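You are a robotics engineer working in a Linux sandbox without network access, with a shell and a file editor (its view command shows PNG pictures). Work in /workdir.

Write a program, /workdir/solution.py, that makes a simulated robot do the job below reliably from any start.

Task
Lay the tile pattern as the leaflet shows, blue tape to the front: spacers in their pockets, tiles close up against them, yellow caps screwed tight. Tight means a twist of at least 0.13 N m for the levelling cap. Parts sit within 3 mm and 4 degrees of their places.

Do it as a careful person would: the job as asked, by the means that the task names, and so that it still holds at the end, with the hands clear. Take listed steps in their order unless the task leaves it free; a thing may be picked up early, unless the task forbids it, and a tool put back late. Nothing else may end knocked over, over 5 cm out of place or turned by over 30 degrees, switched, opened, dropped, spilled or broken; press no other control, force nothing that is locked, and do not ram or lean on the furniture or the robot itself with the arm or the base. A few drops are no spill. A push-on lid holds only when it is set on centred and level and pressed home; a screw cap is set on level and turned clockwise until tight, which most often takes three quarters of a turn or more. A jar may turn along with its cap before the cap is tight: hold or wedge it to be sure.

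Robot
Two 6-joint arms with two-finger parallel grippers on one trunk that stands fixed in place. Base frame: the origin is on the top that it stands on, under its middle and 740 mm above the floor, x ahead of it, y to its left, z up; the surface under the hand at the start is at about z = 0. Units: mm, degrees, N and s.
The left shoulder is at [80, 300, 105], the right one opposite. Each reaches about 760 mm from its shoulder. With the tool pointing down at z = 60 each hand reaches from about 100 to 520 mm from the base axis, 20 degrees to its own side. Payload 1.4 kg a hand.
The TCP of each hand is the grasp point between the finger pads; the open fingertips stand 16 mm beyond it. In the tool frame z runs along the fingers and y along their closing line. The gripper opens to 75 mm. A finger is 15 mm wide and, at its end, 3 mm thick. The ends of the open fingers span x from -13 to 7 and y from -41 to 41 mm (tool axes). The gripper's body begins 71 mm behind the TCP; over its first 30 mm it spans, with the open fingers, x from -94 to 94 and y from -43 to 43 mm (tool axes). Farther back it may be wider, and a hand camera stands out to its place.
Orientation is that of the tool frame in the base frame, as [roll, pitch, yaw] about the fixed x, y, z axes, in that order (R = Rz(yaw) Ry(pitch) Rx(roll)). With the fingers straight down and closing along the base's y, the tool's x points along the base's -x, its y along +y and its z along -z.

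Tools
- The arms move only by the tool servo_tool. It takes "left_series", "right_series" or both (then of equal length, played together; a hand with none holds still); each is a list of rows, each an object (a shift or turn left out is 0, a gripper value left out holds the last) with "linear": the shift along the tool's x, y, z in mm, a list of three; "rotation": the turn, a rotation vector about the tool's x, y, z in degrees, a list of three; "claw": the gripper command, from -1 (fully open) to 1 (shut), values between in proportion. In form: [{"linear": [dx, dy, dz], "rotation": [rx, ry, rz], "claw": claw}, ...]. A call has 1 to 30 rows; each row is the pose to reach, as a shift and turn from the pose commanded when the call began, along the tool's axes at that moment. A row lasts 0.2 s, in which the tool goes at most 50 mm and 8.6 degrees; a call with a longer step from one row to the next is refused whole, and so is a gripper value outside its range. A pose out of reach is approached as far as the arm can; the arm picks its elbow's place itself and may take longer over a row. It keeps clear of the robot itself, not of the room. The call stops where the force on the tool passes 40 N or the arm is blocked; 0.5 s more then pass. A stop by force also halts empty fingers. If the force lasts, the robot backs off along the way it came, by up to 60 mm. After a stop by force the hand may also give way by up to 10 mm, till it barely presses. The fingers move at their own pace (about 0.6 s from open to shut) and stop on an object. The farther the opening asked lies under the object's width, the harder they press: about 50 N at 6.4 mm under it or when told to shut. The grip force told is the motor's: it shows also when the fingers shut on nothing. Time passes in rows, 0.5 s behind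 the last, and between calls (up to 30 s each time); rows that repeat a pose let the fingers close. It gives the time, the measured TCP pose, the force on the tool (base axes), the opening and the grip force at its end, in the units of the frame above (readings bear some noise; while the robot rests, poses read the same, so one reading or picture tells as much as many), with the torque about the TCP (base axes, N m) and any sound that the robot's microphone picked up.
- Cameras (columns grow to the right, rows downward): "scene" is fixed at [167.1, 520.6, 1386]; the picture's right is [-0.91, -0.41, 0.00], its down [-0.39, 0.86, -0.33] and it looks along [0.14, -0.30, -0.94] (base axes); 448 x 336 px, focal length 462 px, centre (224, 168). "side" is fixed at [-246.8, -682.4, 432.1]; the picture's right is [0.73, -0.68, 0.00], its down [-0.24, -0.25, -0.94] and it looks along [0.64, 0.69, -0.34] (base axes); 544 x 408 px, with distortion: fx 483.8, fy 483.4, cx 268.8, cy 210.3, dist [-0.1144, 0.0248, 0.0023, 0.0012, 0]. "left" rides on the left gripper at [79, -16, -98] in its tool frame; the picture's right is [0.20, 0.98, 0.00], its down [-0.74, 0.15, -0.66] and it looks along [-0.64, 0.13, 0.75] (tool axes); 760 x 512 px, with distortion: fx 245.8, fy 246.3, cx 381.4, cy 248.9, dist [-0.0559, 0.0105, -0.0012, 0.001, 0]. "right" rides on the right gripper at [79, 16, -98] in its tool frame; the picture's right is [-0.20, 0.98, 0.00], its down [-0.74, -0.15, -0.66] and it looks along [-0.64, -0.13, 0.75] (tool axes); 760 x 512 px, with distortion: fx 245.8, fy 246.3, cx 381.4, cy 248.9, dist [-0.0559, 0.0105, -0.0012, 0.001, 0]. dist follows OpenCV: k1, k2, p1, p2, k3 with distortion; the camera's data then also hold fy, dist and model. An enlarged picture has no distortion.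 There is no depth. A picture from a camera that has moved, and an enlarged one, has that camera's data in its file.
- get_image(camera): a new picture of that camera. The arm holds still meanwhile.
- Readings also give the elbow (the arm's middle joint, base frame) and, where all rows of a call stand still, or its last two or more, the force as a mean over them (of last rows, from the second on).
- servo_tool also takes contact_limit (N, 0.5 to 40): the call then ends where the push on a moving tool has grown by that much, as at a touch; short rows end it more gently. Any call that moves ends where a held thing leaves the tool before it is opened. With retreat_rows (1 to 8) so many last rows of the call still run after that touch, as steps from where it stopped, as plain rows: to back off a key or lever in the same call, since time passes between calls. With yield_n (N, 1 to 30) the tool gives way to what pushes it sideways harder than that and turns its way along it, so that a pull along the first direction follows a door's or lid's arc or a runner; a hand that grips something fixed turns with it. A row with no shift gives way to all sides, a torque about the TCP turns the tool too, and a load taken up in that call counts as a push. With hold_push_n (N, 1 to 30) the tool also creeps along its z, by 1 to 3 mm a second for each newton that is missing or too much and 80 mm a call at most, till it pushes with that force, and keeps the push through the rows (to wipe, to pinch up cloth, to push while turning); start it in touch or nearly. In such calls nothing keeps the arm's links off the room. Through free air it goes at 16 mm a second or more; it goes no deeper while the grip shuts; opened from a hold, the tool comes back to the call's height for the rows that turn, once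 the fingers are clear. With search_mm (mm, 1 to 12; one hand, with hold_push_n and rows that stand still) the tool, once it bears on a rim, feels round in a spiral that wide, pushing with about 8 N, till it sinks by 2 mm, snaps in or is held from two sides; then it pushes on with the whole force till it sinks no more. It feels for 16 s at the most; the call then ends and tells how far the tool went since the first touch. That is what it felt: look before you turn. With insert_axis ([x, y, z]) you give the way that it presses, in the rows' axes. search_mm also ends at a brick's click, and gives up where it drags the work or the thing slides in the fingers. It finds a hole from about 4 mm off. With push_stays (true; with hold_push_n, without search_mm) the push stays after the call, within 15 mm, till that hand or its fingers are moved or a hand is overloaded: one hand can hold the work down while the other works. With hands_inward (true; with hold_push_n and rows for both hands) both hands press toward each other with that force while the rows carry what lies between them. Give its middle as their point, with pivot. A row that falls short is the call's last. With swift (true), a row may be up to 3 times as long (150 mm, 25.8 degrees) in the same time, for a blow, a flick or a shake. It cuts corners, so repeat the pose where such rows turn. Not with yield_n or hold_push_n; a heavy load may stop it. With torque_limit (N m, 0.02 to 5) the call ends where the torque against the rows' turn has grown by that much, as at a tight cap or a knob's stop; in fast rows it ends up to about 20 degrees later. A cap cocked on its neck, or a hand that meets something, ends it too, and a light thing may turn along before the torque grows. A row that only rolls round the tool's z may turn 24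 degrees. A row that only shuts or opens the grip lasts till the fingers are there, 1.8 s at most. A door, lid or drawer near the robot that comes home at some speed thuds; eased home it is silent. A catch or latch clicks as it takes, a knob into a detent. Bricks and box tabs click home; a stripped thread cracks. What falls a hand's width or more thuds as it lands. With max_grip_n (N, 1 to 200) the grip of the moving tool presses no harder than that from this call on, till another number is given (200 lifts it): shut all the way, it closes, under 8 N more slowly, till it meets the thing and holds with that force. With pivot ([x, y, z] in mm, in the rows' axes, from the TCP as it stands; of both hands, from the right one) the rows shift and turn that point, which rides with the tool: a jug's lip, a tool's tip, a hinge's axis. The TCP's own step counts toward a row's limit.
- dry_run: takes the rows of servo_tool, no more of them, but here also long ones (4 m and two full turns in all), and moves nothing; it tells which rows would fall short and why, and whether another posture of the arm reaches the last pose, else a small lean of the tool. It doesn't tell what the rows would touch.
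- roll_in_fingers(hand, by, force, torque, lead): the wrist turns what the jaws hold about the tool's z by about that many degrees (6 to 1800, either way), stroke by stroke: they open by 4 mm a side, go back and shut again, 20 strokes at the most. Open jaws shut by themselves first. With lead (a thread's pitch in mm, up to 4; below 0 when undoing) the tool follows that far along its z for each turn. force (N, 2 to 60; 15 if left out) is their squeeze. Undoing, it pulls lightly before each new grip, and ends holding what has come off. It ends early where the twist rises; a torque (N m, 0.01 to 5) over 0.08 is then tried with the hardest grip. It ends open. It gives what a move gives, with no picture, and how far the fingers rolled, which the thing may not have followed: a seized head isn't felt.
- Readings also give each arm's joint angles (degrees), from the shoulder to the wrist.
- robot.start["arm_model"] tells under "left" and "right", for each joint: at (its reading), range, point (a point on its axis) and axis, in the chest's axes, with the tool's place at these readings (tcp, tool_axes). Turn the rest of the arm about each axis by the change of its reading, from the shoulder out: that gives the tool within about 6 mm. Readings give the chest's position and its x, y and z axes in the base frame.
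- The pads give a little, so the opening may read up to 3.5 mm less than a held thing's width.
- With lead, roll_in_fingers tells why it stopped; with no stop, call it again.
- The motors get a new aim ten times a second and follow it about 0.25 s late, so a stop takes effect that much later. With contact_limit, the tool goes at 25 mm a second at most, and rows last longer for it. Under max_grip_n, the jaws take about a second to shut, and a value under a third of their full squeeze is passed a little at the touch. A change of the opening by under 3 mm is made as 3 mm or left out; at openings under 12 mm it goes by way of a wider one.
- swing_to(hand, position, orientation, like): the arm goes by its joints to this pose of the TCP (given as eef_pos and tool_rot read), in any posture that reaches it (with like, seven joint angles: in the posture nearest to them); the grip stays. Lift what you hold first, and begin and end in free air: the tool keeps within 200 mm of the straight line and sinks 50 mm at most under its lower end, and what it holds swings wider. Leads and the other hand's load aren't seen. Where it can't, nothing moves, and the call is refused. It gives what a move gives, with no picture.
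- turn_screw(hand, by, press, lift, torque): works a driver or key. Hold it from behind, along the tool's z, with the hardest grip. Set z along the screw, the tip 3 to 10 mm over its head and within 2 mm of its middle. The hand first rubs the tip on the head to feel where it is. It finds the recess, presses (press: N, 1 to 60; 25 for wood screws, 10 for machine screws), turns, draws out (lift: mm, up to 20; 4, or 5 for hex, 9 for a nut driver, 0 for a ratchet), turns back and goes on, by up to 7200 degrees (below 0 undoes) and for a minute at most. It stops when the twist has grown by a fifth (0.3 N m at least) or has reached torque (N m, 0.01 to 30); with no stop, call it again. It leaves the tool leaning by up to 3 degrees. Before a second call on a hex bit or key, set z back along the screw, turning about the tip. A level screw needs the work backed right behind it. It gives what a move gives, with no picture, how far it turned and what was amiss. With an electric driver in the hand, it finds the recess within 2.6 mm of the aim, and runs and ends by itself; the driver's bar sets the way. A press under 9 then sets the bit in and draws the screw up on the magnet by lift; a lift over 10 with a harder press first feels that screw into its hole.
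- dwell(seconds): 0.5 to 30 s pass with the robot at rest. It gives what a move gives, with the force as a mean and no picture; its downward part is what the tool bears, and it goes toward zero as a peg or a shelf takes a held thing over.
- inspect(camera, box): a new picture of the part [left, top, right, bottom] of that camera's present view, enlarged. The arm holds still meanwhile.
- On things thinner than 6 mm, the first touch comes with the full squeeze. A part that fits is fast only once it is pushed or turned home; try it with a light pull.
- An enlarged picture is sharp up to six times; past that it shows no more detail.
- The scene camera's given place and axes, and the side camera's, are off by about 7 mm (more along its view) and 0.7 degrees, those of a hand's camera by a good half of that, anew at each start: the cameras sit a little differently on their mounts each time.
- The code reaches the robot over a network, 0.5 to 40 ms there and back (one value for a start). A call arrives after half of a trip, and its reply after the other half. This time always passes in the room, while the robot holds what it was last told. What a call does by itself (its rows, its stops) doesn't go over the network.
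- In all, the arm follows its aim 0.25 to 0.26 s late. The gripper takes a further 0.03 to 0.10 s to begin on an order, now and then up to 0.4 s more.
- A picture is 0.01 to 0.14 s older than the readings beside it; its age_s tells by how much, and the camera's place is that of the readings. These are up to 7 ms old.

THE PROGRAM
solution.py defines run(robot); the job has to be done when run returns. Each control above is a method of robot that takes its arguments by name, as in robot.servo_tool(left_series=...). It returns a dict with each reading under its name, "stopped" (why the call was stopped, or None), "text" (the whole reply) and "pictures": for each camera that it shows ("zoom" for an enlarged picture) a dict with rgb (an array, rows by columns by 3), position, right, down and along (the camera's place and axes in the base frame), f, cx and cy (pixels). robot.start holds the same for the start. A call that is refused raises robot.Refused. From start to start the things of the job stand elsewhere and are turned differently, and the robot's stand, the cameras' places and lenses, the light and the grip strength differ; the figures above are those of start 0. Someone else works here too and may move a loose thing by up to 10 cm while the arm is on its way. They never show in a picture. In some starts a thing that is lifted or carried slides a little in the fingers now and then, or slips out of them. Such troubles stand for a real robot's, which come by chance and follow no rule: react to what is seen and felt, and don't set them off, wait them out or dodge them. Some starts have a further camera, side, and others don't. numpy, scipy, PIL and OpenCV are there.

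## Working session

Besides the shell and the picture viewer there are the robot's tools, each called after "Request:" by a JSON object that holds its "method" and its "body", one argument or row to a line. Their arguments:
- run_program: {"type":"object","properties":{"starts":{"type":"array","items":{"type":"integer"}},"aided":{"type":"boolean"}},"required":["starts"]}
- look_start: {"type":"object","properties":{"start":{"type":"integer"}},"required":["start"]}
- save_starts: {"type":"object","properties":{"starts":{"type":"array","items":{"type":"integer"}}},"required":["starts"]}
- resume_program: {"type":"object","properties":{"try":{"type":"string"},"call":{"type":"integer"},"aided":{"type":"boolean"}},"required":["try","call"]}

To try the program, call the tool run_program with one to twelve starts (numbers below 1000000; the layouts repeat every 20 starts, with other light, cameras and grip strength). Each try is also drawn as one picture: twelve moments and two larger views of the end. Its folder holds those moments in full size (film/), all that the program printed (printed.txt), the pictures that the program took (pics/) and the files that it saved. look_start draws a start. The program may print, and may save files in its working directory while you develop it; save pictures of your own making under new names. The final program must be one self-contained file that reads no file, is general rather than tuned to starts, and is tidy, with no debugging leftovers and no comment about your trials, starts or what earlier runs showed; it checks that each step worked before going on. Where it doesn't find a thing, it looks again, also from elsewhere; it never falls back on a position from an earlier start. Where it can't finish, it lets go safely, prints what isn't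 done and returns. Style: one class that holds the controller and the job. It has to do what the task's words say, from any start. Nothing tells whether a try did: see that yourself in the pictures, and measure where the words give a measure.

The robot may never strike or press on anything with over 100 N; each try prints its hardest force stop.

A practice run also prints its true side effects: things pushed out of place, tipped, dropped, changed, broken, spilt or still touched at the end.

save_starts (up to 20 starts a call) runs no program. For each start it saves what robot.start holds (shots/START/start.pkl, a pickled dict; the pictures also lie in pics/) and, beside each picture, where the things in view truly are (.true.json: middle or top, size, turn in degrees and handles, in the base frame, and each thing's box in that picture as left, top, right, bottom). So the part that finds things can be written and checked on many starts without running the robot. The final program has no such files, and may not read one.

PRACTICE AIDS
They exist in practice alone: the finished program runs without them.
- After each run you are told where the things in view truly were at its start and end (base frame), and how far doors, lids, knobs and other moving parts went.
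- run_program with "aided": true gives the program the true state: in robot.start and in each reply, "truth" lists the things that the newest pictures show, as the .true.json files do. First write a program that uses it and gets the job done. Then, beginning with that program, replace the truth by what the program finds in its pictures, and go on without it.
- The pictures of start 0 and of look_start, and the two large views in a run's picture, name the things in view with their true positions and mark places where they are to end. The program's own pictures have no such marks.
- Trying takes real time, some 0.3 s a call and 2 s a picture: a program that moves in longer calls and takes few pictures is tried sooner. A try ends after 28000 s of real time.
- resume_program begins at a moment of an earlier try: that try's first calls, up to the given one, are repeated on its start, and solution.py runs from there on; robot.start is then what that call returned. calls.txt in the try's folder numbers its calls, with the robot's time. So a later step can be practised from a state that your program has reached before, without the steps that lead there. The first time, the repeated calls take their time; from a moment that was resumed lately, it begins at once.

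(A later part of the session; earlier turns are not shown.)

```bash
cd /workdir; cat src/e_motion.py src/f_look.py
```

```text
class TileSetter:
    """Drives the two arms and does the job. A step that fails its check raises RuntimeError and is tried again."""

    def __init__(self, robot):
        self.robot = robot
        self.reply = robot.start
        self.arms = {hand: make_arm(robot.start, hand) for hand in HANDS}
        self.active = None
        self.level = 2 * BOARD_THICKNESS
        self.board = None
        self.parts = []
        self.hints = []
        self.letdowns = []
        self.stock_known = False
        self.failed_routes = []
        self.steps = leaflet_steps()

    # Moving

    def hand(self, arm):
        """Where the hand truly is."""
        return true_chain(arm, (arm.motors - arm.play)[None])[0][0]

    def opening(self, arm):
        return self.reply[arm.name + "_gripper_width"]

    def take_reading(self, arm, reply):
        self.reply = reply
        arm.motors = motor_angles(arm, reply)

    def resume(self, arm):
        """After a stop, the servo holds the pose that it has reached."""
        arm.command, arm.goal = tool_reading(self.reply, arm.name), arm.motors - arm.play

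    def send(self, arm, commands, opening=None, **options):
        """Has the servo follow these commanded poses."""
        poses, last, pace = [], arm.command, 3 if options.get("swift") else 1
        for command in commands:
            step = untwist(inv(last) @ command)
            poses += list(between(last, command, int(max(norm(step[:3]) / 46, norm(step[3:]) / 8) / pace) + 1))
            last = command
        for first in range(0, len(poses), 30):
            batch = np.array(poses[first:first + 30])
            rows = [{"linear": step[:3].tolist(), "rotation": step[3:].tolist()} for step in untwist(inv(arm.command) @ batch)]
            if opening is not None:
                rows[0]["claw"] = float(np.clip(1 - 2 * opening / FULL_OPENING, -1, 1))
            self.take_reading(arm, self.robot.servo_tool(**{arm.name + "_series": rows}, **options))
            arm.command = batch[-1]
            short = "out of reach" in self.reply["text"] and norm(untwist(inv(arm.command) @ tool_reading(self.reply, arm.name))) > 6
            if self.reply["stopped"] or short:
                self.resume(arm)
                raise RuntimeError(self.reply["stopped"] or "the arm fell short")

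    def follow(self, arm, path, **options):
        """Takes the joints through these angles, commanding ahead of them by their sag, friction and backlash."""
        commands = []
        for angles in path:
            moves = np.abs(angles - arm.goal) > 0.03
            arm.drive = np.where(moves, np.sign(angles - arm.goal), arm.drive)
            arm.goal = np.where(moves, angles, arm.goal)
            commands.append(arm.goal + arm.sag + arm.drive * (FRICTION + BACKLASH))
        arm.play = arm.drive * BACKLASH
        self.send(arm, chain(arm, np.clip(commands, arm.limits[:, 0] + 0.1, arm.limits[:, 1] - 0.1))[0], **options)

    def trim(self, arm, gain=1.0):
        """Learns from where the joints came to rest in free air."""
        lag = arm.goal + arm.play - arm.motors
        if np.abs(lag).max() < 2.5:
            arm.sag = np.clip(arm.sag + gain * lag, -2, 2)
        else:
            arm.command = chain(arm, (arm.motors + arm.sag + arm.drive * FRICTION)[None])[0][0]
            arm.goal = arm.motors - arm.play

    def joints_for(self, arm, poses, near=None, slack=1):
        angles, room = solve_leaning(arm, np.array(poses), near)
        if room.min() < -slack:
            raise RuntimeError("a pose is out of reach")
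        return np.clip(angles, arm.limits[:, 0] + 0.4, arm.limits[:, 1] - 0.4)

    def move(self, arm, *targets, step=10, **options):
        """Straight moves from pose to pose."""
        poses = [true_chain(arm, arm.goal[None])[0][0]]
        for target in targets:
            change = untwist(inv(poses[-1]) @ target)
            poses += list(between(poses[-1], target, int(max(norm(change[:3]) / step, norm(change[3:]) / 6)) + 1))
        self.follow(arm, self.joints_for(arm, poses[1:], arm.goal, 4), **options)

    def miss(self, arm, target):
        """The fingertips' shift and turn from where they would be at the target."""
        return untwist(frame(z=-FINGERTIP) @ inv(target) @ self.hand(arm) @ frame(z=FINGERTIP))

    def aim(self, arm, target, within, **options):
        """Comes down on the target till the fingertips are that near; the joints take the same way each time."""
        if strain(arm, target[None])[0] == np.inf and solve(arm, target[None], arm.goal)[1][0] < 0.3:
            raise RuntimeError("a pose is out of reach")
        height = max(self.hand(arm)[2, 3] - target[2, 3], 6)
        for _ in range(4):
            path = self.joints_for(arm, [frame(z=z) @ target for z in np.r_[np.arange(height, 7, -12), 6, 6, 6, 3, 0]], arm.goal, 12)
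            path[:-3] += SWERVE
            self.follow(arm, path, **options)
            miss = self.miss(arm, target)
            if norm(miss[:3]) < within and norm(miss[3:]) < 0.7 * within:
                return
            if norm(miss[:3]) > 12:
                raise RuntimeError("the hand is held up")
            self.trim(arm, 0.5)
            height = 6

    def travel(self, arm, target, **options):
        """Up, across above everything, and down to the target."""
        if self.active not in (None, arm):
            self.park(self.active)
        self.active = arm
        here = self.hand(arm)
        hanging = max(FINGERTIP, norm(arm.held.in_hand[:3, 3])) + 8 if arm.held else FINGERTIP
        level = self.level + HEIGHT["spacer"] + 14 + hanging
        tops = np.array([frame(z=max(level - pose[2, 3], 0)) @ pose for pose in (here, target)])
        rise = self.joints_for(arm, between(here, tops[0], int((tops[0, 2, 3] - here[2, 3]) / 14) + 1), arm.motors, 20)
        fall = self.joints_for(arm, [tops[1], *between(tops[1], target, int((tops[1, 2, 3] - target[2, 3]) / 14) + 1)], None, 12)
        change = fall[0] - rise[-1]
        count = int(max(norm(tops[1, :3, 3] - tops[0, :3, 3]) / 34, np.abs(change).max() / 7)) + 2
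        share = np.linspace(0, 1, count + 1)[1:-1]
        share -= 0.07 * np.sin(2 * np.pi * share)
        swing = rise[-1] + share[:, None] * change
        poses = true_chain(arm, swing)[0]
        outward = poses[:, :2, 3] - arm.foot[:2]
        radii = norm(outward, axis=1)
        bulge = (1 - np.cos(np.radians(change[0] / 2))) * 4 * share * (1 - share) * radii
        poses[:, :2, 3] += np.maximum(-bulge, 10 - clearance(arm, swing))[:, None] * outward / radii[:, None]
        poses[:, 2, 3] = tops[0, 2, 3] + share * (tops[1, 2, 3] - tops[0, 2, 3])
        across, room = solve_leaning(arm, poses, swing)
        self.follow(arm, np.r_[rise, np.where(room[:, None] > -1, across, swing), fall], **options)
        self.trim(arm, 0.4)

    def park(self, arm):
        """Takes the arm out of the other one's way."""
        self.active = arm
        self.travel(arm, frame(*arm.foot[:2], 150, 25 * SIDE[arm.name]) @ frame(x=250) @ DOWN)
        self.active = None

    def set_fingers(self, arm, opening, **options):
        self.send(arm, [arm.command], opening, **options)

    # Looking

    def look(self, arm, points=None):
        """A picture from the hand: the whole of it, or the part that shows these points, enlarged."""
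        camera = self.hand(arm) @ arm.camera
        if points is None:
            picture = self.robot.get_image(camera=arm.name)["pictures"][arm.name]
        else:
            pixels, size = project(arm.lens, apply(inv(camera), points)), arm.lens.size
            extent = size * np.clip((np.ptp(pixels, axis=0) / size).max(), 1 / 5, 0.9)
            corner = np.clip((pixels.min(0) + pixels.max(0) - extent) / 2, 0, size - extent)
            box = np.r_[corner, corner + extent].round().tolist()
            picture = self.robot.inspect(camera=arm.name, box=box)["pictures"]["zoom"]
        return make_view(picture, camera, posed(gripper_solids(self.opening(arm)), inv(arm.camera)))

    def look_closely(self, arm, kind, *poses, margin=8):
        cloud = SHAPES[kind].cloud
        box = grid(*zip(cloud.min(0) - [margin, margin, 0], cloud.max(0) + [margin, margin, 0]))
        return self.look(arm, np.concatenate([apply(pose, box) for pose in poses]))

    def outlook(self, arm, spot, turn=0):
        """A pose from which the camera sees this spot clear of the fingers, or None."""
        point, choices = np.r_[spot, self.level], grid(span(100, 20), np.arange(0, 26, 5))
        toward = bearing(point - arm.foot)
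        poses = yawed(toward + choices[:, 0]) @ pitched(-choices[:, 1]) @ DOWN
        poses[:, :3, 3] = point - poses[:, :3, :3] @ (arm.camera[:3, 3] + 230 * np.array([-0.33, 0, 0.944]))
        cost = strain(arm, poses) + choices[:, 1] + 0.12 * np.abs(choices[:, 0] - turn)
        cost[poses[:, 2, 3] < self.level + 70] = np.inf
        return poses[cost.argmin()] if cost.min() < np.inf else None

    # Calibrating

    def find_board(self):
        """Finds the board in the scene camera's picture, or else with the hands' cameras."""
        def views():
            picture = self.robot.get_image(camera="scene")["pictures"]["scene"]
            yield make_view(picture, camera_pose(picture))
            for spot, arm in itertools.product(grid([300, 400], [0, 120, -120]), self.arms.values()):
                pose = self.outlook(arm, spot)
                if pose is not None:
                    self.travel(arm, pose)
                    yield self.look(arm)

        for view in views():
            fit = board_by_its_tape(view, self.level)
            if fit and fit.quality > 0.35:
                self.board = levelled(fit.pose)
                return
        raise RuntimeError("the board is not to be seen")

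    def find_fingers(self, arm):
        """Learns how the camera sits on the hand from a picture of the open fingers."""
        hand = self.hand(arm)
        view = self.look(arm, apply(hand, grid([-12, 16], [-52, 52], [0, 24])))
        view.solids = []
        offsets = grid(span(12, 1.2), span(11, 1.2), span(14, 1.2), [0], [0], [0])
        fingers = [(finger_shape(self.opening(arm)), np.eye(4))]
        fit = locate([view], fingers, hand, offsets, 1.2, [8, 8, 8, 0.03, 0.03, 0.03], finest=0.4)
        if fit and fit.quality > 0.42:
            arm.camera, arm.fingers_found = inv(twist(fit.offset)) @ arm.camera, True

    def calibrate_arm(self, arm):
        """Looks at the board from various postures and fits the arm's model to what it saw."""
        for number, (turn, lean, roll, height, back) in enumerate(POSTURES):
            toward = bearing(self.board[:3, 3] - arm.foot)
            above = frame(*self.board[:3, 3] + [0, 0, height], toward)
            poses = np.array([above @ frame(x=-nearer, yaw=-turn * SIDE[arm.name]) @ twist([-back, 0, 0, roll, -lean - more, 0]) @ DOWN
                              for more in (0, 8, 16) for nearer in range(0, 220, 10)])
            usable = strain(arm, poses) < np.inf
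            if not usable.any():
                continue
            self.travel(arm, poses[usable.argmax()], opening=FULL_OPENING)
            if number > 1 and not arm.fingers_found:
                self.find_fingers(arm)
            view = self.look(arm)
            if len(arm.sightings) < 3:
                offsets = grid(span(60, 7), span(60, 7), span(12, 12), span(4, 4), span(4, 4), span(9, 3))
                fit = locate([view], alone("board"), self.board, offsets, 7, [40, 40, 20, 5, 5, 6], tries=6, finest=1.5)
            else:
                offsets = grid(span(18, 4), span(18, 4), span(8, 8), span(2, 2), span(2, 2), span(3, 1.5))
                fit = locate([view], alone("board"), self.board, offsets, 4, [15, 15, 10, 2, 2, 3], finest=1.5)
            if fit and fit.quality > 0.4:
                doubt = np.hypot(fit.doubt, [0.4, 0.4, 0.4, 0.08, 0.08, 0.08])
                arm.sightings.append(Record(angles=arm.motors - arm.play, board=inv(view.pose) @ fit.pose, doubt=doubt))
                self.board = calibrate(self.arms.values(), self.board)
                self.level = self.board[2, 3]
        if not is_calibrated(arm):
            raise RuntimeError(f"the {arm.name} arm can't be calibrated")

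    # Finding the parts

    def survey(self, spot, turn=0):
        """Notes the parts that can be seen about this spot."""
        arm = self.arms["left" if spot[1] > 0 else "right"]
        pose = self.outlook(arm, spot, turn)
        if pose is None:
            return
        self.travel(arm, pose, opening=FULL_OPENING)
        view, noted = self.look(arm), []
        if any(hint.sure and norm(spot - hint.pose[:2, 3]) < 220 for hint in self.hints):
            self.note_strays(arm, view, spot)
        for found in parts_in(view, self.level - BOARD_THICKNESS):
            near = [part for part in self.parts if same_spot(part, found)]
            known = min(near, key=lambda part: norm(part.pose[:2, 3] - found.pose[:2, 3]), default=None)
            if known is None and not found.sure:
                self.hints.append(found)
            elif known is None:
                self.parts.append(found)
                noted.append(found)
            elif found.sure and not known.slot and not known.stray and not any(known is part for part in noted):
                add_hues(known, found.hues)
                if found.clarity > 0.9 * known.clarity:
                    known.pose, known.clarity = found.pose, found.clarity
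                noted.append(known)

    def note_strays(self, arm, view, spot):
        """Takes enlarged looks at what may be a lost part; that may have fallen over, or lie on something."""
        for part in self.parts:
            if part.stray and not part.slot and norm(part.pose[:2, 3] - spot) < 40:
                add_hues(part, glaze_hues(view, part.pose))
        over_board = (np.abs(apply(inv(self.board), np.r_[spot, 0]))[:2] < [168, 115]).all()
        looks = []
        for kind, guess in likely_places(view, self.level if over_board else self.level - BOARD_THICKNESS, spot, 105):
            if kind in self.missing_kinds() and looks.count(kind) < 4 and not any(lies_at(part, kind, guess) for part in self.parts):
                looks.append(kind)
                zoom = self.look_closely(arm, kind, guess, margin=25)
                pose = locate_fallen(zoom, kind, guess)
                if pose is not None and not any(lies_at(part, kind, pose) for part in self.parts):
                    self.parts.append(seen_part(zoom, kind, pose, True, 0, stray=True))

    def is_doubtful(self, part):
        """Whether a loose part was seen at this very spot twice before, and could not be had."""
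        return not part.slot and sum(norm(part.pose[:2, 3] - spot) < 8 for spot in self.letdowns) > 1

    def count(self, sort):
        return sum(sort_of(part) == sort and not self.is_doubtful(part) for part in self.parts)

    def missing(self):
        return [sort for sort, count in STOCK.items() if self.count(sort) < count]

    def missing_kinds(self):
        return {sort if sort in GRIP else "tile" for sort in self.missing()}

    def forget(self, *parts, dropped=False):
        """These parts are not where they were, or were dropped there; the search for them begins there."""
        for part in parts:
            self.parts = [other for other in self.parts if other is not part]
            part.clarity = len(self.hints) + 1
            self.hints.append(part)
            if not dropped:
                self.letdowns.append(part.pose[:2, 3])
        self.stock_known = False

    def review_colours(self):
        """Glare makes a glaze look pale, so pale tiles get a look from both sides while there are too many of them."""
        for turn, part in itertools.product((70, -70), self.parts):
            if sort_of(part) == "cream" and not part.slot and turn not in part.sides and self.count("cream") > STOCK["cream"]:
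                part.sides.append(turn)
                self.survey(part.pose[:2, 3], turn)

    def search(self, turn):
        """Looks till no part is missing: from three sides where there are hints of one, then from one side everywhere."""
        kinds = self.missing_kinds()
        hints = [hint for hint in self.hints if hint.kind in kinds]
        hints = [hint for hint in hints if hint.sure] or [hint for hint in hints if not any(same_spot(hint, part) for part in self.parts)]
        spots = np.array([hint.pose[:2, 3] for hint in hints]).reshape(-1, 2)
        first = list(spots[peaks(spots, np.array([hint.clarity for hint in hints]), 60, 4)])
        kin = [part.pose[:2, 3] for part in self.parts if part.kind in kinds and not self.on_board(part)]
        middle = first[0] if first else np.mean(kin, 0) if kin else self.board[:2, 3]
        everywhere = sorted(grid([240, 370, 500], self.board[1, 3] + span(420, 140)), key=lambda spot: norm(spot - middle))
        for side, spot in [*itertools.product((0, 65, -65), first), *itertools.product([0], everywhere)]:
            self.review_colours()
            if self.missing():
                self.survey(spot, turn + side)

    def take_stock(self, step):
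        """Searches once for whatever is missing, and again from other sides for what this step needs."""
        def lacking():
            return {slot.sort for slot in step if not slot.part} - {sort_of(part) for part in self.parts if not part.slot}

        for turn in (0, 70, -70, 35, -35):
            if lacking() or not self.stock_known:
                self.search(turn)
                self.stock_known = True
        if lacking():
            raise LookupError(f"a {step[0].kind} is nowhere to be seen")
        if not self.missing():
            self.hints = []

    # Seeing things close by

    def on_board(self, part):
        return part.in_hand is None and (np.abs(inv(self.board) @ part.pose[:, 3])[:2] < [168, 115]).all()

    def blockers(self, *ignored):
        """The solids of all parts but these."""
        others = [part for part in self.parts if not any(part is one for one in ignored)]
        return [planes for part in others for planes in posed(SHAPES[part.kind].solids, part.pose)]

    def sight_board(self, views, ignored=None):
        """Finds the board anew, with what lies on it, as seen from where the hand is now."""
        riders = [part for part in self.parts if self.on_board(part)]
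        shown = [part for part in riders if part is not ignored]
        pieces = alone("board") + [(SHAPES[part.kind], inv(self.board) @ part.pose) for part in shown]
        best = Record(quality=0.25, pose=None)
        for reach, grain, lift, tilt in ((6, 2, 4, 1), (24, 4, 12, 2), (110, 6, 8, 2)):
            if best.quality < (0.5 if reach < 100 else 0.38):
                offsets = grid(span(reach, grain), span(reach, grain), span(lift, max(grain, 3)), [0], [0], span(reach / 5, grain / 2))
                spread = [reach, reach, lift, tilt, tilt, reach / 4]
                fit = locate(views, pieces, self.board, offsets, grain, spread, self.blockers(*shown), tries=2 * tilt, finest=0.7)
                best = fit if fit and fit.quality > best.quality + 0.04 else best
        if best.pose is None:
            raise RuntimeError("the board is not where it was")
        for part in riders:
            part.pose = best.pose @ inv(self.board) @ part.pose
        self.board = best.pose

    def sight_part(self, views, part, reach, tilt=1.0, level=None):
        """Finds a part that lies within reach of where it is thought to be, or flat at this level over the board."""
        kind, grain = part.kind, max(1.5, reach / 7)
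        guess, lift = (part.pose, 4) if level is None else (self.board @ levelled(inv(self.board) @ part.pose, level), 0.3)
        turn = {"tile": 0.7 * reach, "spacer": 1.5 * reach, "cap": 0.01}[kind]
        tilts = span(2 * tilt, 5)
        offsets = grid(span(reach, grain), span(reach, grain), span(lift * reach / 8, 2 * grain), tilts, tilts, span(turn, 2 * grain))
        spread = np.array([reach, reach, lift, tilt, tilt, turn])
        blockers = self.blockers(part) + posed(SHAPES["board"].solids, self.board) * (level is not None or kind == "spacer")
        pieces = [(CLOSE_UP[kind], np.eye(4))]
        fit = locate(views, pieces, guess, offsets, grain, spread, blockers, tries=3)
        if not fit or fit.quality < (0.4 if norm(fit.offset[:2]) < 8 else 0.55):
            return False
        part.pose = polish(views, pieces, fit, guess, spread, blockers).pose
        return True

    def sight_held(self, arm, views):
        """Finds how the held part sits in the fingers."""
        part, hand = arm.held, self.hand(arm)
        pinch = frame(z=GRIP[part.kind].tips + 4, yaw=bearing(inv(part.in_hand)[:3, 1]) - 90)
        spin = {"tile": 1, "spacer": 10, "cap": 0.01}[part.kind]
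        pieces, guess, spread = [(CLOSE_UP[part.kind], inv(pinch))], hand @ part.in_hand @ pinch, np.array([5, 2, 5, 1.5, 8, spin])
        offsets = grid(span(9, 1.5), span(3, 1.5), np.arange(-9, 4, 1.5), [0], span(15, 3.75), span(spin, 5))
        blockers = self.blockers(part) + posed(SHAPES["board"].solids, self.board)
        searches = ((offsets[offsets[:, 4] == 0], 1), (offsets, 1.5))
        fit = best_of(locate(views, pieces, guess, starts, grain, spread, blockers, tries=3) for starts, grain in searches)
        if not fit or fit.quality < 0.3:
            raise RuntimeError(f"the {part.kind} is not seen in the fingers")
        part.pose = polish(views, pieces, fit, guess, spread, blockers).pose @ inv(pinch)
        part.in_hand = inv(hand) @ part.pose
        self.confirm_colour(views[0], part)

    def confirm_colour(self, view, part):
        sort = sort_of(part)
        add_hues(part, glaze_hues(view, part.pose))
        if sort_of(part) != sort:
            raise RuntimeError("the tile has another colour")
```

```bash
cd /workdir; cat src/g_plan.py src/d_kin.py
```

```text
    # Planning

    def efforts(self, arm, part, pose, rise, opening, *ignored, grips=None):
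        """What each grip on a part at this pose costs the arm, by heading and lean; infinite where it can't be had."""
        grips = grips_on(part.kind) if grips is None else grips
        hands = pose @ grips.reshape(-1, 4, 4)
        if norm(pose[:2, 3] - arm.foot[:2]) > 640:
            return np.full(grips.shape[:-2], np.inf)
        cost = np.maximum(strain(arm, hands), strain(arm, frame(z=rise + 6) @ hands))
        cost += 2 * np.clip(36 - solve(arm, frame(z=OVER_STEMS) @ hands)[0][:, 2], 0, 22)
        others = [other for other in self.parts if not any(other is one for one in (part, *ignored))]
        rails = SHAPES["board"].cloud[SHAPES["board"].cloud[:, 2] > 5]
        points = np.concatenate([apply(self.board, rails)] + [apply(other.pose, SHAPES[other.kind].cloud) for other in others])
        tips = grips @ [0, 0, FINGERTIP, 1]
        local = apply(inv(pose), points)
        points = points[(norm(local, axis=1) < 170) & (local[:, 2] > tips[..., 2].min() + 1.5)]
        cost += np.where(in_the_way(hands, opening, points, 1), np.inf, 10.0 * in_the_way(hands, opening, points, 7))
        return cost.reshape(grips.shape[:-2]) + 0.5 * tilt_of(grips @ DOWN) + 0.6 * norm(tips[..., :2], axis=-1)

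    def reluctance(self, arm, kind, headings):
        """What speaks against each heading of a grip by this arm, after those that have just failed."""
        tried = [route.heading for route in self.failed_routes if route.arm is arm and route.kind == kind]
        return 2 * (arm is not self.active) + 4 * len(tried) + 8 * np.array([[tried.count(heading)] for heading in range(headings)])

    def route(self, part, start, place, rise):
        """The cheapest way for one arm to carry a part from a pose to a place on the board."""
        grip, best = GRIP[part.kind], Record(cost=np.inf)
        grips = grips_on(part.kind, span(32, 8) if part.kind == "tile" else [0])
        for opening, arm in itertools.product((grip.wide, grip.loose), self.arms.values()):
            taking = self.efforts(arm, part, start, 0, opening, grips=grips) + 30 * (opening < grip.wide)
            taking += self.reluctance(arm, part.kind, len(taking))
            if taking.min() >= best.cost:
                continue
            setting = self.efforts(arm, part, self.board @ place, rise, grip.loose, *self.neighbours(part, place), grips=grips)
            costs = np.array([taking + np.roll(setting, -turn * len(setting) // grip.alike, 0) for turn in range(grip.alike)])
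            turn, heading, lean = np.unravel_index(costs.argmin(), costs.shape)
            if costs.min() < best.cost:
                best = Record(cost=costs.min(), arm=arm, kind=part.kind, heading=heading, grip=grips[heading, lean],
                              opening=opening, rise=rise, place=place @ frame(yaw=turn * 360 / grip.alike))
        return best

    def neighbours(self, part, place):
        """What a part at this place is meant to lie close to: the laid tiles, or the spacer under a cap."""
        if part.kind == "tile":
            return [other for other in self.parts if other.kind == "tile" and other.slot]
        middle = (self.board @ place)[:2, 3]
        return [other for other in self.parts if part.kind == "cap" and other.kind == "spacer" and norm(other.pose[:2, 3] - middle) < 5]

    def resting_places(self, part):
        """Free places on the board, or for a cap on a tile, where a part may wait; those between the arms come first."""
        others = [other for other in self.parts if other is not part and self.on_board(other)]
        if part.kind == "cap":
            places = [levelled(inv(self.board) @ other.pose, HEIGHT["tile"]) for other in others if other.kind == "tile" and other.slot]
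            others = [other for other in others if other.kind != "tile"]
        elif part.kind == "spacer":
            places = [frame(u, v) for u, v in grid(span(110, 55), span(80, 80)) if abs(u) != 55 or v]
        else:
            places = [frame(u, v, 0, yaw) for u, v, yaw in grid(span(90, 45), [-80, 80], span(20, 20))]
            places += [frame(u, v, 0, yaw) for u, v, yaw in grid([-108, 108], [-55, 0, 55], [60, 90, 120])]
        points = np.concatenate([np.full((1, 3), 1000.0)] + [apply(inv(self.board) @ other.pose, SHAPES[other.kind].cloud) for other in others])
        size = SHAPES[part.kind].cloud.max(0)[:2]
        places = [place for place in places if (np.abs(apply(inv(place), points))[:, :2] > size + [6, 9]).any(1).all()
                  and (np.abs(apply(place, rectangle(*size, 0)))[:, :2] < [152, 125]).all()]
        return sorted(places, key=lambda place: max(norm((self.board @ place)[:2, 3] - arm.foot[:2]) for arm in self.arms.values()))

    def relay(self, part, slot):
        """The first half of the cheapest way to a slot by a resting place, with the cost of both halves."""
        best, count = Record(cost=np.inf), 0
        for place in self.resting_places(part):
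            first = self.route(part, part.pose, place, 13)
            if first.cost < np.inf:
                first.cost += self.route(part, self.board @ place, slot.place, slot.rise).cost
            best = first if first.cost < best.cost else best
            count += first.cost < np.inf
            if count == 8:
                break
        return best

    def righting(self, part):
        """The cheapest way to grip a fallen part and to let it go over a resting place, upright enough to land on its foot."""
        grip, leans, best = GRIP[part.kind], np.arange(0, 49, 8), Record(cost=np.inf)
        waist = frame(*apply(part.pose, [0, 0, WAIST[part.kind].height]), bearing(part.pose[:3, 2]))
        turns = yawed(np.arange(0, 360, 15))[:, None, None]
        grips, drops = grips_across(part.kind, leans[:5]), turns @ grips_across(part.kind, -leans)
        tilt_left = np.abs(tilt_of(part.pose) - leans[:5, None] - leans)
        for opening, arm in itertools.product((grip.wide, grip.loose), self.arms.values()):
            taking = self.efforts(arm, part, waist, 0, opening, grips=grips) + 30 * (opening < grip.wide)
            taking += self.reluctance(arm, part.kind, len(taking))
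            for place in self.resting_places(part)[:6] if taking.min() < best.cost else []:
                spot = self.board @ place @ frame(z=38)
                setting = self.efforts(arm, part, spot, 0, grip.loose, grips=drops) + 8 * (spot @ turns)[..., 0, 0]
                costs = taking[..., None] + setting[:, :, None] + 2 * tilt_left
                turn, heading, lean, tip = np.unravel_index(costs.argmin(), costs.shape)
                if costs.min() < best.cost:
                    best = Record(cost=costs.min(), arm=arm, kind=part.kind, heading=heading, opening=opening,
                                  grip=inv(part.pose) @ waist @ grips[heading, lean], release=spot @ drops[turn, heading, tip])
        return best

    def next_move(self, step):
        """Shares the loose parts out among the open slots; gives a part, its slot in this step and the way to go."""
        slots = [slot for slots in self.steps for slot in slots if slot.part is None and slot.kind == step[0].kind]
        parts = [part for part in self.parts if part.kind == step[0].kind and not part.slot and not has_fallen(part)]
        due = [any(slot is one for one in step) for slot in slots]
        urgent = [part.stray or self.on_board(part) for part in parts]
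        routes = [[self.route(part, part.pose, slot.place, slot.rise) if sort_of(part) == slot.sort else None for part in parts]
                  for slot in slots]
        costs = np.array([[min(route.cost, 100) if route else 1e4 for route in row] for row in routes]).reshape(len(slots), len(parts))
        costs += [150 * self.is_doubtful(part) for part in parts]
        costs -= 200 * np.outer(due, urgent)
        shares = set(zip(*linear_sum_assignment(costs)))

        def rank(move):
            """Hard moves come first, while there is room on the board; a row's middle tile comes last."""
            i, j = move
            cost = routes[i][j].cost
            return move not in shares, cost < np.inf, not urgent[j], cost < AWKWARD, slots[i].place[0, 3] == 0, cost

        for i, j in sorted([(i, j) for i, j in np.ndindex(costs.shape) if due[i] and routes[i][j]], key=rank):
            direct = routes[i][j]
            if direct.cost == np.inf or direct.cost > AWKWARD and not self.on_board(parts[j]):
                relay = self.relay(parts[j], slots[i])
                if relay.cost + 15 < direct.cost:
                    return parts[j], None, relay
            if direct.cost < np.inf:
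                return parts[j], slots[i], direct
        wanted = {slot.sort for slot in step if not slot.part}
        self.forget(*[part for part in self.parts if sort_of(part) in wanted and not part.slot])
        raise RuntimeError(f"no {step[0].kind} can be brought to its place")

    def stroke_for(self, slot):
        """The arm that turns a slot's cap best, its grip at the start of a stroke and how far the stroke goes."""
        best = Record(cost=np.inf)
        for arm in self.arms.values():
            costs = self.efforts(arm, slot.part, self.board @ slot.home, 30, GRIP["cap"].loose, *self.neighbours(slot.part, slot.home))
            for count in range(4, 15):
                worst = np.max([np.roll(costs, back, 0) for back in range(count)], 0) - 6 * count + 8 * (arm is not self.active)
                if worst.min() < best.cost:
                    grip = grips_on("cap")[np.unravel_index(worst.argmin(), worst.shape)]
                    best = Record(cost=worst.min(), arm=arm, grip=frame(z=2) @ grip, sweep=15 * (count - 1))
        if best.cost == np.inf:
            raise RuntimeError("the cap can't be turned")
        return best
# Kinematics. An arm's model holds its joints' offsets, gains and sag, and the offsets of its foot and its hand.

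def make_arm(start, hand):
    given, chest = start["arm_model"][hand], np.array(start["chest position"], float)
    axes = np.array(given["axis"], float)[JOINTS]
    tool = np.eye(4)
    tool[:3, :3] = Rotation.from_matrix(np.array(given["tool_axes"]).T).as_matrix()
    tool[:3, 3] = given["tcp"] + chest
    arm = Record(name=hand, axes=axes / norm(axes, axis=1)[:, None], points=np.array(given["point"])[JOINTS] + chest,
                 zero=np.array(given["at"])[JOINTS], limits=np.array(given["range"])[JOINTS], tool=tool,
                 model=np.zeros(len(MODEL_SPREAD)), sightings=[], held=None, taken_at=None, sag=np.zeros(6), drive=np.zeros(6),
                 play=np.zeros(6), fingers_found=False, command=tool_reading(start, hand))
    arm.foot = arm.points[0]
    arm.motors = arm.goal = motor_angles(arm, start)
    arm.camera = inv(arm.command) @ camera_pose(start["pictures"][hand])
    arm.lens = make_view(start["pictures"][hand], np.eye(4))
    return arm


def tool_reading(reply, hand):
    pose = np.eye(4)
    pose[:3, :3] = Rotation.from_euler("xyz", reply[hand + "_tool_rot"], degrees=True).as_matrix()
    pose[:3, 3] = reply[hand + "_eef_pos"]
    return pose


def motor_angles(arm, reply):
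    """The joint angles, made finer by the reading of the tool's pose."""
    angles = np.array(reply[arm.name + "_joint angles"], float)[JOINTS]
    finer = solve(arm, tool_reading(reply, arm.name)[None], angles, chain)[0][0]
    return np.clip(finer, angles - 0.05, angles + 0.05)


def chain(arm, angles):
    """Tool poses as the motors tell them for rows of joint angles, and their Jacobians."""
    count = len(angles)
    turns = Rotation.from_rotvec(((angles - arm.zero)[..., None] * arm.axes).reshape(-1, 3), degrees=True)
    steps = np.tile(np.eye(4), (count, 6, 1, 1))
    steps[..., :3, :3] = turns.as_matrix().reshape(count, 6, 3, 3)
    steps[..., :3, 3] = arm.points - np.einsum("njab,jb->nja", steps[..., :3, :3], arm.points)
    for joint in range(1, 6):
        steps[:, joint] = steps[:, joint - 1] @ steps[:, joint]
    poses = steps[:, 5] @ arm.tool
    axes = np.einsum("njab,jb->nja", steps[..., :3, :3], arm.axes)
    points = np.einsum("njab,jb->nja", steps[..., :3, :3], arm.points) + steps[..., :3, 3]
    speeds = np.radians(np.cross(axes, poses[:, None, :3, 3] - points))
    return poses, np.concatenate([speeds, axes], 2).transpose(0, 2, 1)


def true_chain(arm, angles, model=None):
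    """The same for the hand as it truly stands."""
    model = arm.model if model is None else model
    bent = angles + model[:6] + model[6:12] * np.radians(angles - MID_POSTURE)
    bent[:, 1:4] += model[12:15] * chain(arm, angles)[1][:, 2, 1:4] / 5
    poses, jacobians = chain(arm, bent)
    foot = frame(*arm.foot)
    return foot @ twist(model[15:21]) @ inv(foot) @ poses @ twist(model[21:27]), jacobians


def solve(arm, targets, near=None, forward=true_chain):
    """Joint angles for these tool poses, and how many degrees they keep from the joints' limits."""
    if near is None:
        toward = bearing(targets[:, :3, 3] - 44 * targets[:, :3, 0] - 150 * targets[:, :3, 2] - arm.foot)
        heading = bearing(targets[:, :3, 1]) - 90
        near = np.tile(MID_POSTURE, (len(targets), 1)).astype(float)
        near[:, 0] = toward * arm.axes[0, 2]
        near[:, 5] = wrap(heading - toward) * np.sign(arm.axes[5, 2])
    angles = np.array(np.broadcast_to(near, (len(targets), 6)))
    for _ in range(12):
        poses, jacobians = forward(arm, angles)
        turn = Rotation.from_matrix(targets[:, :3, :3] @ poses[:, :3, :3].transpose(0, 2, 1)).as_rotvec(degrees=True)
        error = np.c_[targets[:, :3, 3] - poses[:, :3, 3], turn]
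        if np.abs(error).max() < 0.01:
            break
        back = jacobians.transpose(0, 2, 1)
        step = np.linalg.solve(back @ jacobians + 1e-3 * np.eye(6), back @ error[..., None])[..., 0]
        angles += step * np.minimum(1, 25 / (np.abs(step).max(1, keepdims=True) + 1e-9))
    room = np.minimum(angles - arm.limits[:, 0], arm.limits[:, 1] - angles).min(1)
    return angles, np.where(np.abs(error).max(1) < 0.2, room, -90)


def solve_leaning(arm, targets, near=None):
    """As solve, but a pose too far for the elbow is drawn in, and one too high for the wrist leans out about the tips."""
    targets = targets.copy()
    for _ in range(16):
        angles, room = solve(arm, targets, near)
        inward = arm.foot[:2] - targets[:, :2, 3]
        far = ((angles[:, 2] < 16) | (room == -90)) & (norm(inward, axis=1) > 380)
        if far.any():
            targets[far, :2, 3] += 0.012 * inward[far]
            continue
        excess = angles[:, 3] - (arm.limits[3, 1] - 1.5)
        if excess.max() < 0.3:
            break
        toward = np.radians(angles[:, 0] * arm.axes[0, 2])
        axes = np.c_[np.sin(toward), -np.cos(toward), 0 * toward] * np.clip(0.55 * excess, 0, 15)[:, None]
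        tips = targets[:, :3, 3] + FINGERTIP * targets[:, :3, 2]
        targets[:, :3, :3] = Rotation.from_rotvec(axes, degrees=True).as_matrix() @ targets[:, :3, :3]
        targets[:, :3, 3] = tips - FINGERTIP * targets[:, :3, 2]
        near = angles
    return angles, room


def clearance(arm, angles):
    """How far the gripper and its camera keep from the arm's own shoulder."""
    tools = chain(arm, angles)[0]
    cameras, bodies = (tools @ arm.camera)[:, :3, 3], tools @ [-25, 0, -66, 1]
    for_camera = norm(cameras[:, :2] - arm.foot[:2], axis=1) - np.clip(163 - 0.6 * cameras[:, 2], 40, 95)
    for_body = norm(bodies[:, :2] - arm.foot[:2], axis=1) - np.minimum(156, 139 + 0.32 * np.abs(angles[:, 5])) + 0.17 * bodies[:, 2]
    return np.minimum(for_camera, for_body)


def strain(arm, hands):
    """How near these poses are to the arm's limits: 0 well within them, infinite beyond."""
    angles, room = solve(arm, hands)
    spare, bend = clearance(arm, angles), angles[:, 2] - 25
    cost = 2 * np.maximum(8 - room, 0) + np.maximum(15 - spare, 0) + np.maximum(15 - bend, 0)
    return np.where((room > 1.5) & (spare > 0) & (bend > 0), cost, np.inf)


def is_calibrated(arm):
    return arm.fingers_found and len(arm.sightings) >= 4


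def calibrate(arms, board):
    """Fits the arms' models and the level board's pose to the board as the hands saw it; gives that pose."""
    arms = [arm for arm in arms if arm.sightings]
    count = len(MODEL_SPREAD)

    def misfits(values):
        back, parts = inv(frame(*values[:4])), []
        for arm, model in zip(arms, values[4:].reshape(-1, count)):
            hands = true_chain(arm, np.array([s.angles for s in arm.sightings]), model)[0]
            errors = untwist(back @ hands @ arm.camera @ np.array([s.board for s in arm.sightings]))
            errors = errors / np.array([s.doubt for s in arm.sightings])
            parts.append(errors / (1 + np.square(errors).sum(1, keepdims=True) / 30) ** 0.25)
        anchor = (values[:4] - begin[:4]) / [30, 30, 30, 5]
        return np.r_[np.concatenate(parts).ravel(), (values[4:].reshape(-1, count) / MODEL_SPREAD).ravel(), anchor]

    begin = np.r_[board[:3, 3], yaw_of(board), np.concatenate([arm.model for arm in arms])]
    values = least_squares(misfits, begin, x_scale="jac", max_nfev=25).x
    for arm, model in zip(arms, values[4:].reshape(-1, count)):
        arm.model = model
    return frame(*values[:4])


def leaflet_steps():
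    """The leaflet's steps as lists of slots. A slot's part is set down at its place from the height of rise, and ends at home."""
    def slot(kind, sort, home, rise, outward=0, upward=0):
        return Record(kind=kind, sort=sort, home=home, place=frame(0, outward, upward) @ home, rise=rise, part=None, done=False)

    steps = [[slot("spacer", "spacer", frame(u, v, -POCKET_DEPTH), 7) for u, v in POCKETS]]
    for row, colours in PATTERN.items():
        v = ROW_AT[row]
        steps.append([slot("tile", colour, frame(u, v), 13 if v else OVER_STEMS, 5 * np.sign(v)) for u, colour in zip(COLUMN_AT, colours)])
    return steps + [[slot("cap", "cap", frame(u, v, HEIGHT["tile"]), 21, upward=CAP_SEAT) for u, v in POCKETS]]
```

```bash
cd /workdir; cat src/b_shapes.py; cat tmp/rel.py; cat dev/offs.py; cat dev/build.sh; cat dev/resume.sh; cat dev/e7.py
```

```text
# Shapes: straight edges, the flanks of round bodies, and convex solids that hide what lies behind them

def solid(*rings, grow=-0.15):
    planes = np.unique(np.round(ConvexHull(np.concatenate(rings)).equations, 4), axis=0)
    planes[:, 3] -= grow
    return planes


def rectangle(a, b, z, x=0.0, y=0.0):
    return np.array([[x - a, y - b, z], [x + a, y - b, z], [x + a, y + b, z], [x - a, y + b, z]], float)


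def octagon(a, b, cut, z):
    half = np.array([[-a + cut, -b], [a - cut, -b], [a, -b + cut], [a, b - cut]])
    return np.c_[np.r_[half, -half], np.full(8, z)]


def circle(radius, z, count=24):
    angles = np.arange(count) * 2 * np.pi / count
    return np.c_[radius * np.cos(angles), radius * np.sin(angles), np.full(count, z)]


def lines(starts, ends, weight=1.0, sign=0):
    """Edges; sign is 1 if the picture is brighter to their left, -1 if darker, 0 if that is unknown."""
    return [np.r_[a, b, weight, sign] for a, b in zip(starts, ends)]


def loop(ring, weight=1.0, sign=0):
    return lines(ring, np.roll(ring, -1, 0), weight, sign)


def shape(edges, solids, flanks=()):
    cloud = [np.linspace(edge[:3], edge[3:6], int(norm(edge[3:6] - edge[:3]) / 7) + 1, endpoint=False) for edge in edges]
    return Record(edges=np.array(edges), solids=solids, flanks=flanks, cloud=np.concatenate(cloud))


def board_shape():
    a, b = 168, 115
    edges = loop(rectangle(a, b, 0), sign=1) + loop(rectangle(a, b, -BOARD_THICKNESS), 0.3)
    edges += loop(rectangle(50, 6, 0.2, y=-107), sign=-1)
    solids = [solid(rectangle(a, b, -POCKET_DEPTH - 0.1), rectangle(a, b, -BOARD_THICKNESS))]
    for x in (-161, 161):
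        top, foot = rectangle(5, 90, 9.2, x), rectangle(5, 90, 0, x)
        edges += loop(top) + loop(foot, 0.7) + lines(top, foot)
        solids.append(solid(top, foot))
    for x, y in POCKETS:
        edges += loop(rectangle(12.5, 12.5, 0, x, y), sign=-1) + loop(rectangle(12.5, 12.5, -POCKET_DEPTH, x, y), 0.7)
    for low, high in ((-a, -64.5), (-39.5, 39.5), (64.5, a)):
        solids.append(solid(*[rectangle((high - low) / 2, b, z, x=(low + high) / 2) for z in (0, -BOARD_THICKNESS)]))
    for low, high in ((-b, -39.5), (-14.5, 14.5), (39.5, b)):
        solids.append(solid(*[rectangle(a, (high - low) / 2, z, y=(low + high) / 2) for z in (0, -BOARD_THICKNESS)]))
    return shape(edges, solids)


def spacer_shape(foot_weight):
    top, foot = rectangle(12, 12, 3.9), rectangle(12, 12, 2.1)
    edges = loop(top) + loop(foot, foot_weight) + loop(circle(2.75, 40, 12), 0.7)
    solids = [solid(top, foot), solid(circle(3.95, 3.9, 12), circle(3.95, 36.1, 12), circle(2.75, 40, 12))]
    for yaw in (0, 90):
        root, shoulder, crest = (apply(frame(yaw=yaw), rectangle(12, w, z)) for w, z in ((1.6, 3.9), (1.6, 10.7), (0.45, 12.45)))
        edges += loop(root, 0.6) + loop(shoulder, 0.6) + loop(crest, 0.6) + lines(root, shoulder)
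        solids.append(solid(root, shoulder, crest))
    return shape(edges, solids, [(3.95, 12.5, 3.95, 36.1), (3.95, 36.1, 2.75, 40)])


def cap_shape():
    flange, waist, top = circle(19, 0), circle(12.55, 8), circle(12.55, 24)
    edges = loop(flange) + loop(waist, 0.5) + loop(top) + loop(circle(4.45, 24, 16))
    return shape(edges, [solid(flange, circle(19, 1), waist), solid(waist, top)], [(19, 1, 12.55, 8), (12.8, 8, 12.8, 23)])


def tile_shape():
    foot, glaze, brow = (octagon(50, 25, 3.5, z) for z in (1.2, 4.8, 7.7))
    top = octagon(49.05, 24.05, 3.5, 9)
    return shape(loop(foot) + loop(glaze, 0.7) + loop(brow, 0.7) + loop(top, 0.7), [solid(foot, brow, top)])


def finger_shape(opening):
    """The dark outline of the two fingertips, in the tool's frame."""
    edges = []
    for side in (-1, 1):
        rim = np.array([[7, 7, -9.6], [6.6, 3.6, 11], [6.5, 2.65, 15.7], [5.5, 0.35, 16], [-4.8, 0.35, 16],
                        [-7.8, 0.35, 13], [-12.6, 0.3, 7.4], [-17.5, 0.3, 1.7]])
        rim[:, 1] = side * (rim[:, 1] + opening / 2)
        edges += lines(rim[:-1], rim[1:], sign=-side)
    return shape(edges, [])


def gripper_solids(opening):
    solids = [solid(rectangle(45, 70, -55, -37), rectangle(45, 70, -200, -37), grow=1)]
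    for side in (-1, 1):
        rings = [rectangle((7 - far) / 2, thick / 2, z, (7 + far) / 2, side * (opening + thick) / 2) for z, far, thick in FINGER]
        solids += [solid(a, b, grow=1) for a, b in zip(rings, rings[1:])]
    return solids


def in_the_way(hands, opening, points, margin):
    """For each pose of the hand, whether one of the points is this near to the gripper or between its fingers."""
    x, y, z = ((points - hands[:, None, :3, 3]) @ hands[:, :3, :3]).transpose(2, 0, 1)
    far, thick = (np.interp(z, FINGER[:, 0], column) for column in FINGER.T[1:])
    fingers = (z < FINGERTIP + margin) & (far - margin < x) & (x < 7 + margin) & (np.abs(y) < opening / 2 + thick + margin)
    return (fingers | (z < margin - 71) & (np.abs(x) < 100) & (np.abs(y) < 75)).any(1)


def grips_on(kind, shifts=(0,)):
    """The hand's poses in a part's frame, by heading and lean; the leans repeat for each shift from the middle."""
    grip = GRIP[kind]
    leaning = np.concatenate([frame(x=shift - 6, z=grip.tips) @ pitched(-LEANS) for shift in shifts])
    return yawed(grip.headings)[:, None] @ leaning @ DOWN @ frame(x=-7, z=-FINGERTIP)


def grips_across(kind, leans):
    """The hand's poses about the waist of a part that has fallen toward x, by heading and lean toward x."""
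    return pitched(leans) @ yawed([[0], [180]]) @ DOWN @ frame(z=WAIST[kind].depth - FINGERTIP)


SHAPES = {"board": board_shape(), "spacer": spacer_shape(0.4), "cap": cap_shape(), "tile": tile_shape()}
# From close by, the lower edge of a spacer's plate shows better than the upper one, which bright light washes out.
CLOSE_UP = {**SHAPES, "spacer": spacer_shape(1.3)}


def posed(solids, pose):
    back = inv(pose)
    return [planes @ back for planes in solids]


def flank_edges(body, eye):
    """The lines along which the eye sees the round parts of a body end."""
    edges = []
    for r0, z0, r1, z1 in body.flanks:
        cosine = (r0 + (r1 - r0) * (eye[2] - z0) / (z1 - z0)) / max(norm(eye[:2]), 1e-6)
        if abs(cosine) < 1:
            angles = np.arctan2(eye[1], eye[0]) + np.array([-1, 1]) * np.arccos(cosine)
            rays = np.c_[np.cos(angles), np.sin(angles), [0, 0]]
            edges += lines(r0 * rays + [0, 0, z0], r1 * rays + [0, 0, z1])
    return np.array(edges).reshape(-1, 8)


def hidden(eye, points, solids):
    result = np.zeros(len(points), bool)
    for planes in solids:
        start = planes[:, :3] @ eye + planes[:, 3]
        end = points @ planes[:, :3].T + planes[:, 3]
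        with np.errstate(divide="ignore", invalid="ignore"):
            crossing = start / (start - end)
        enters = np.where((start > 0) & (end <= 0), crossing, 0).max(1)
        leaves = np.where((start <= 0) & (end > 0), crossing, 1).min(1)
        result |= (enters < leaves) & ~((start > 0) & (end > 0)).any(1)
    return result


import sys; sys.path.insert(0,'/workdir/dev')
from lib import *
np.set_printoptions(precision=1,suppress=True,linewidth=220,sign=' ')
for d in sorted(glob.glob('runs/%s_start*'%sys.argv[1])):
    r=Run(d); T=pickle.load(open(d+'/truth.pkl','rb')) if os.path.exists(d+'/truth.pkl') else []; board=None; TT={}
    for n,stack,things in T:
        things=things['things'] if isinstance(things,dict) else things
        board=next((t for t in things if t['name']=='backer board'),board)
        if not board: continue
        B=frame(*board['centre'][:2],0,board['yaw']); TT[n]={}
        for t in things:
            u,v,_=apply(inv(B),t['centre'])
            if 'tile' in t['name'] and abs(u)<170 and abs(v)<120: TT[n][(round(u/104),round(v/54))]=np.array([u,v,t['centre'][2],(t['yaw']-board['yaw']+45)%90-45])
    calls={e['n']:e for e in r.log if e['kind']=='call'}; views=[e for e in r.log if e['kind']=='view']; print(d)
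    for n,e in calls.items():
        h='left' if 'left_series' in e['k'] else 'right'; rows=e['k'].get(h+'_series',[{}])
        if len(rows)==1 and abs(rows[0].get('claw',9)-(1-56/37.5))<1e-3 and n-1 in calls and n+1 in calls:
            v0=[v for v in views if v['tag'][0]<n][-1]; v1=[v for v in views if v['tag'][0]>n][0]; a=r.arm(h); Bi=inv(v0['board'])
            P=[(Bi@true_chain(a,motor_angles(a,calls[m]['r'])[None])[0][0]@[0,0,16,1])[:3] for m in(n-1,n,n+1)]
            if abs(P[0][1])<30 or abs(P[0][1])>70: continue
            s=np.sign(P[0][1]); k=(round(P[0][0]/104),0); t0,t1=TT.get(v0['tag'][0],{}),TT.get(v1['tag'][0],{})
            F=Bi[:3,:3]@calls[n-1]['r'][h+'_ft_force']
            print(n,h[0],'tips out %.1f z %.1f'%(s*P[0][1]-54,P[0][2]),'open',(P[1]-P[0])*[1,s,1],'lift',(P[2]-P[1])*[1,s,1],'w %.1f'%calls[n]['r'][h+'_gripper_width'],'F',F*[1,s,1],'| own',(t1.get((k[0],s),np.zeros(4))-[104*k[0],54*s,0,0])[[0,1,3]]*[1,s,1],'| mid',(t1[k]-t0[k])[[0,1,3]]*[1,s,1] if k in t0 and k in t1 else '')
import sys, numpy as np
# stdin lines: start | board x y yaw | tiles x y yaw; ... | spacers x y yaw; ...
for line in sys.stdin:
    s,b,t,p=line.split('|'); x,y,yaw=map(float,b.split()); c,n=np.cos(np.radians(yaw)),np.sin(np.radians(yaw)); out=[]
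    for txt,homes,per in ((t,[(u,v) for u in(-104,0,104) for v in(-54,0,54)],180),(p,[(u,v) for u in(-52,52) for v in(-27,27)],90)):
        a=np.array([list(map(float,q.split())) for q in txt.split(';')]); l=(a[:,:2]-[x,y])@np.array([[c,-n],[n,c]])
        d=np.linalg.norm(l[:,None]-np.array(homes),axis=2); assert len(set(d.argmin(1)))==len(homes)
        out+=['%.1f mm %.0f deg'%(d.min(1).max(),np.abs((a[:,2]-yaw+per/2)%per-per/2).max())]
    print(s,'tiles',out[0],' spacers',out[1])
cd /workdir; cat src/[a-y]_*.py dev/harness.py "$@" > solution.py; python3 -m py_compile solution.py
# sh dev/resume.sh run call dev/eN.py : solution.py with the snapshot of that call embedded as SNAP, SNAPN
cd /workdir; python3 - "$1" "$2" <<'P'
import sys,pickle,base64
D=pickle.load(open(f'runs/{sys.argv[1]}/log.pkl','rb')); n=int(sys.argv[2]); print('snaps',sorted(D['snaps']))
open('tmp/snap.py','w').write('SNAP=%r\nSNAPN=%d\n'%(base64.b64encode(D['snaps'][n]).decode(),n))
P
sh dev/build.sh tmp/snap.py "$3"; ls -la solution.py
def run(robot):
    j=start_dev(robot,Dev)
    try: j.work(); j.say('end')
    except Exception: print(traceback.format_exc()[-900:])
    finally: save_log()
```

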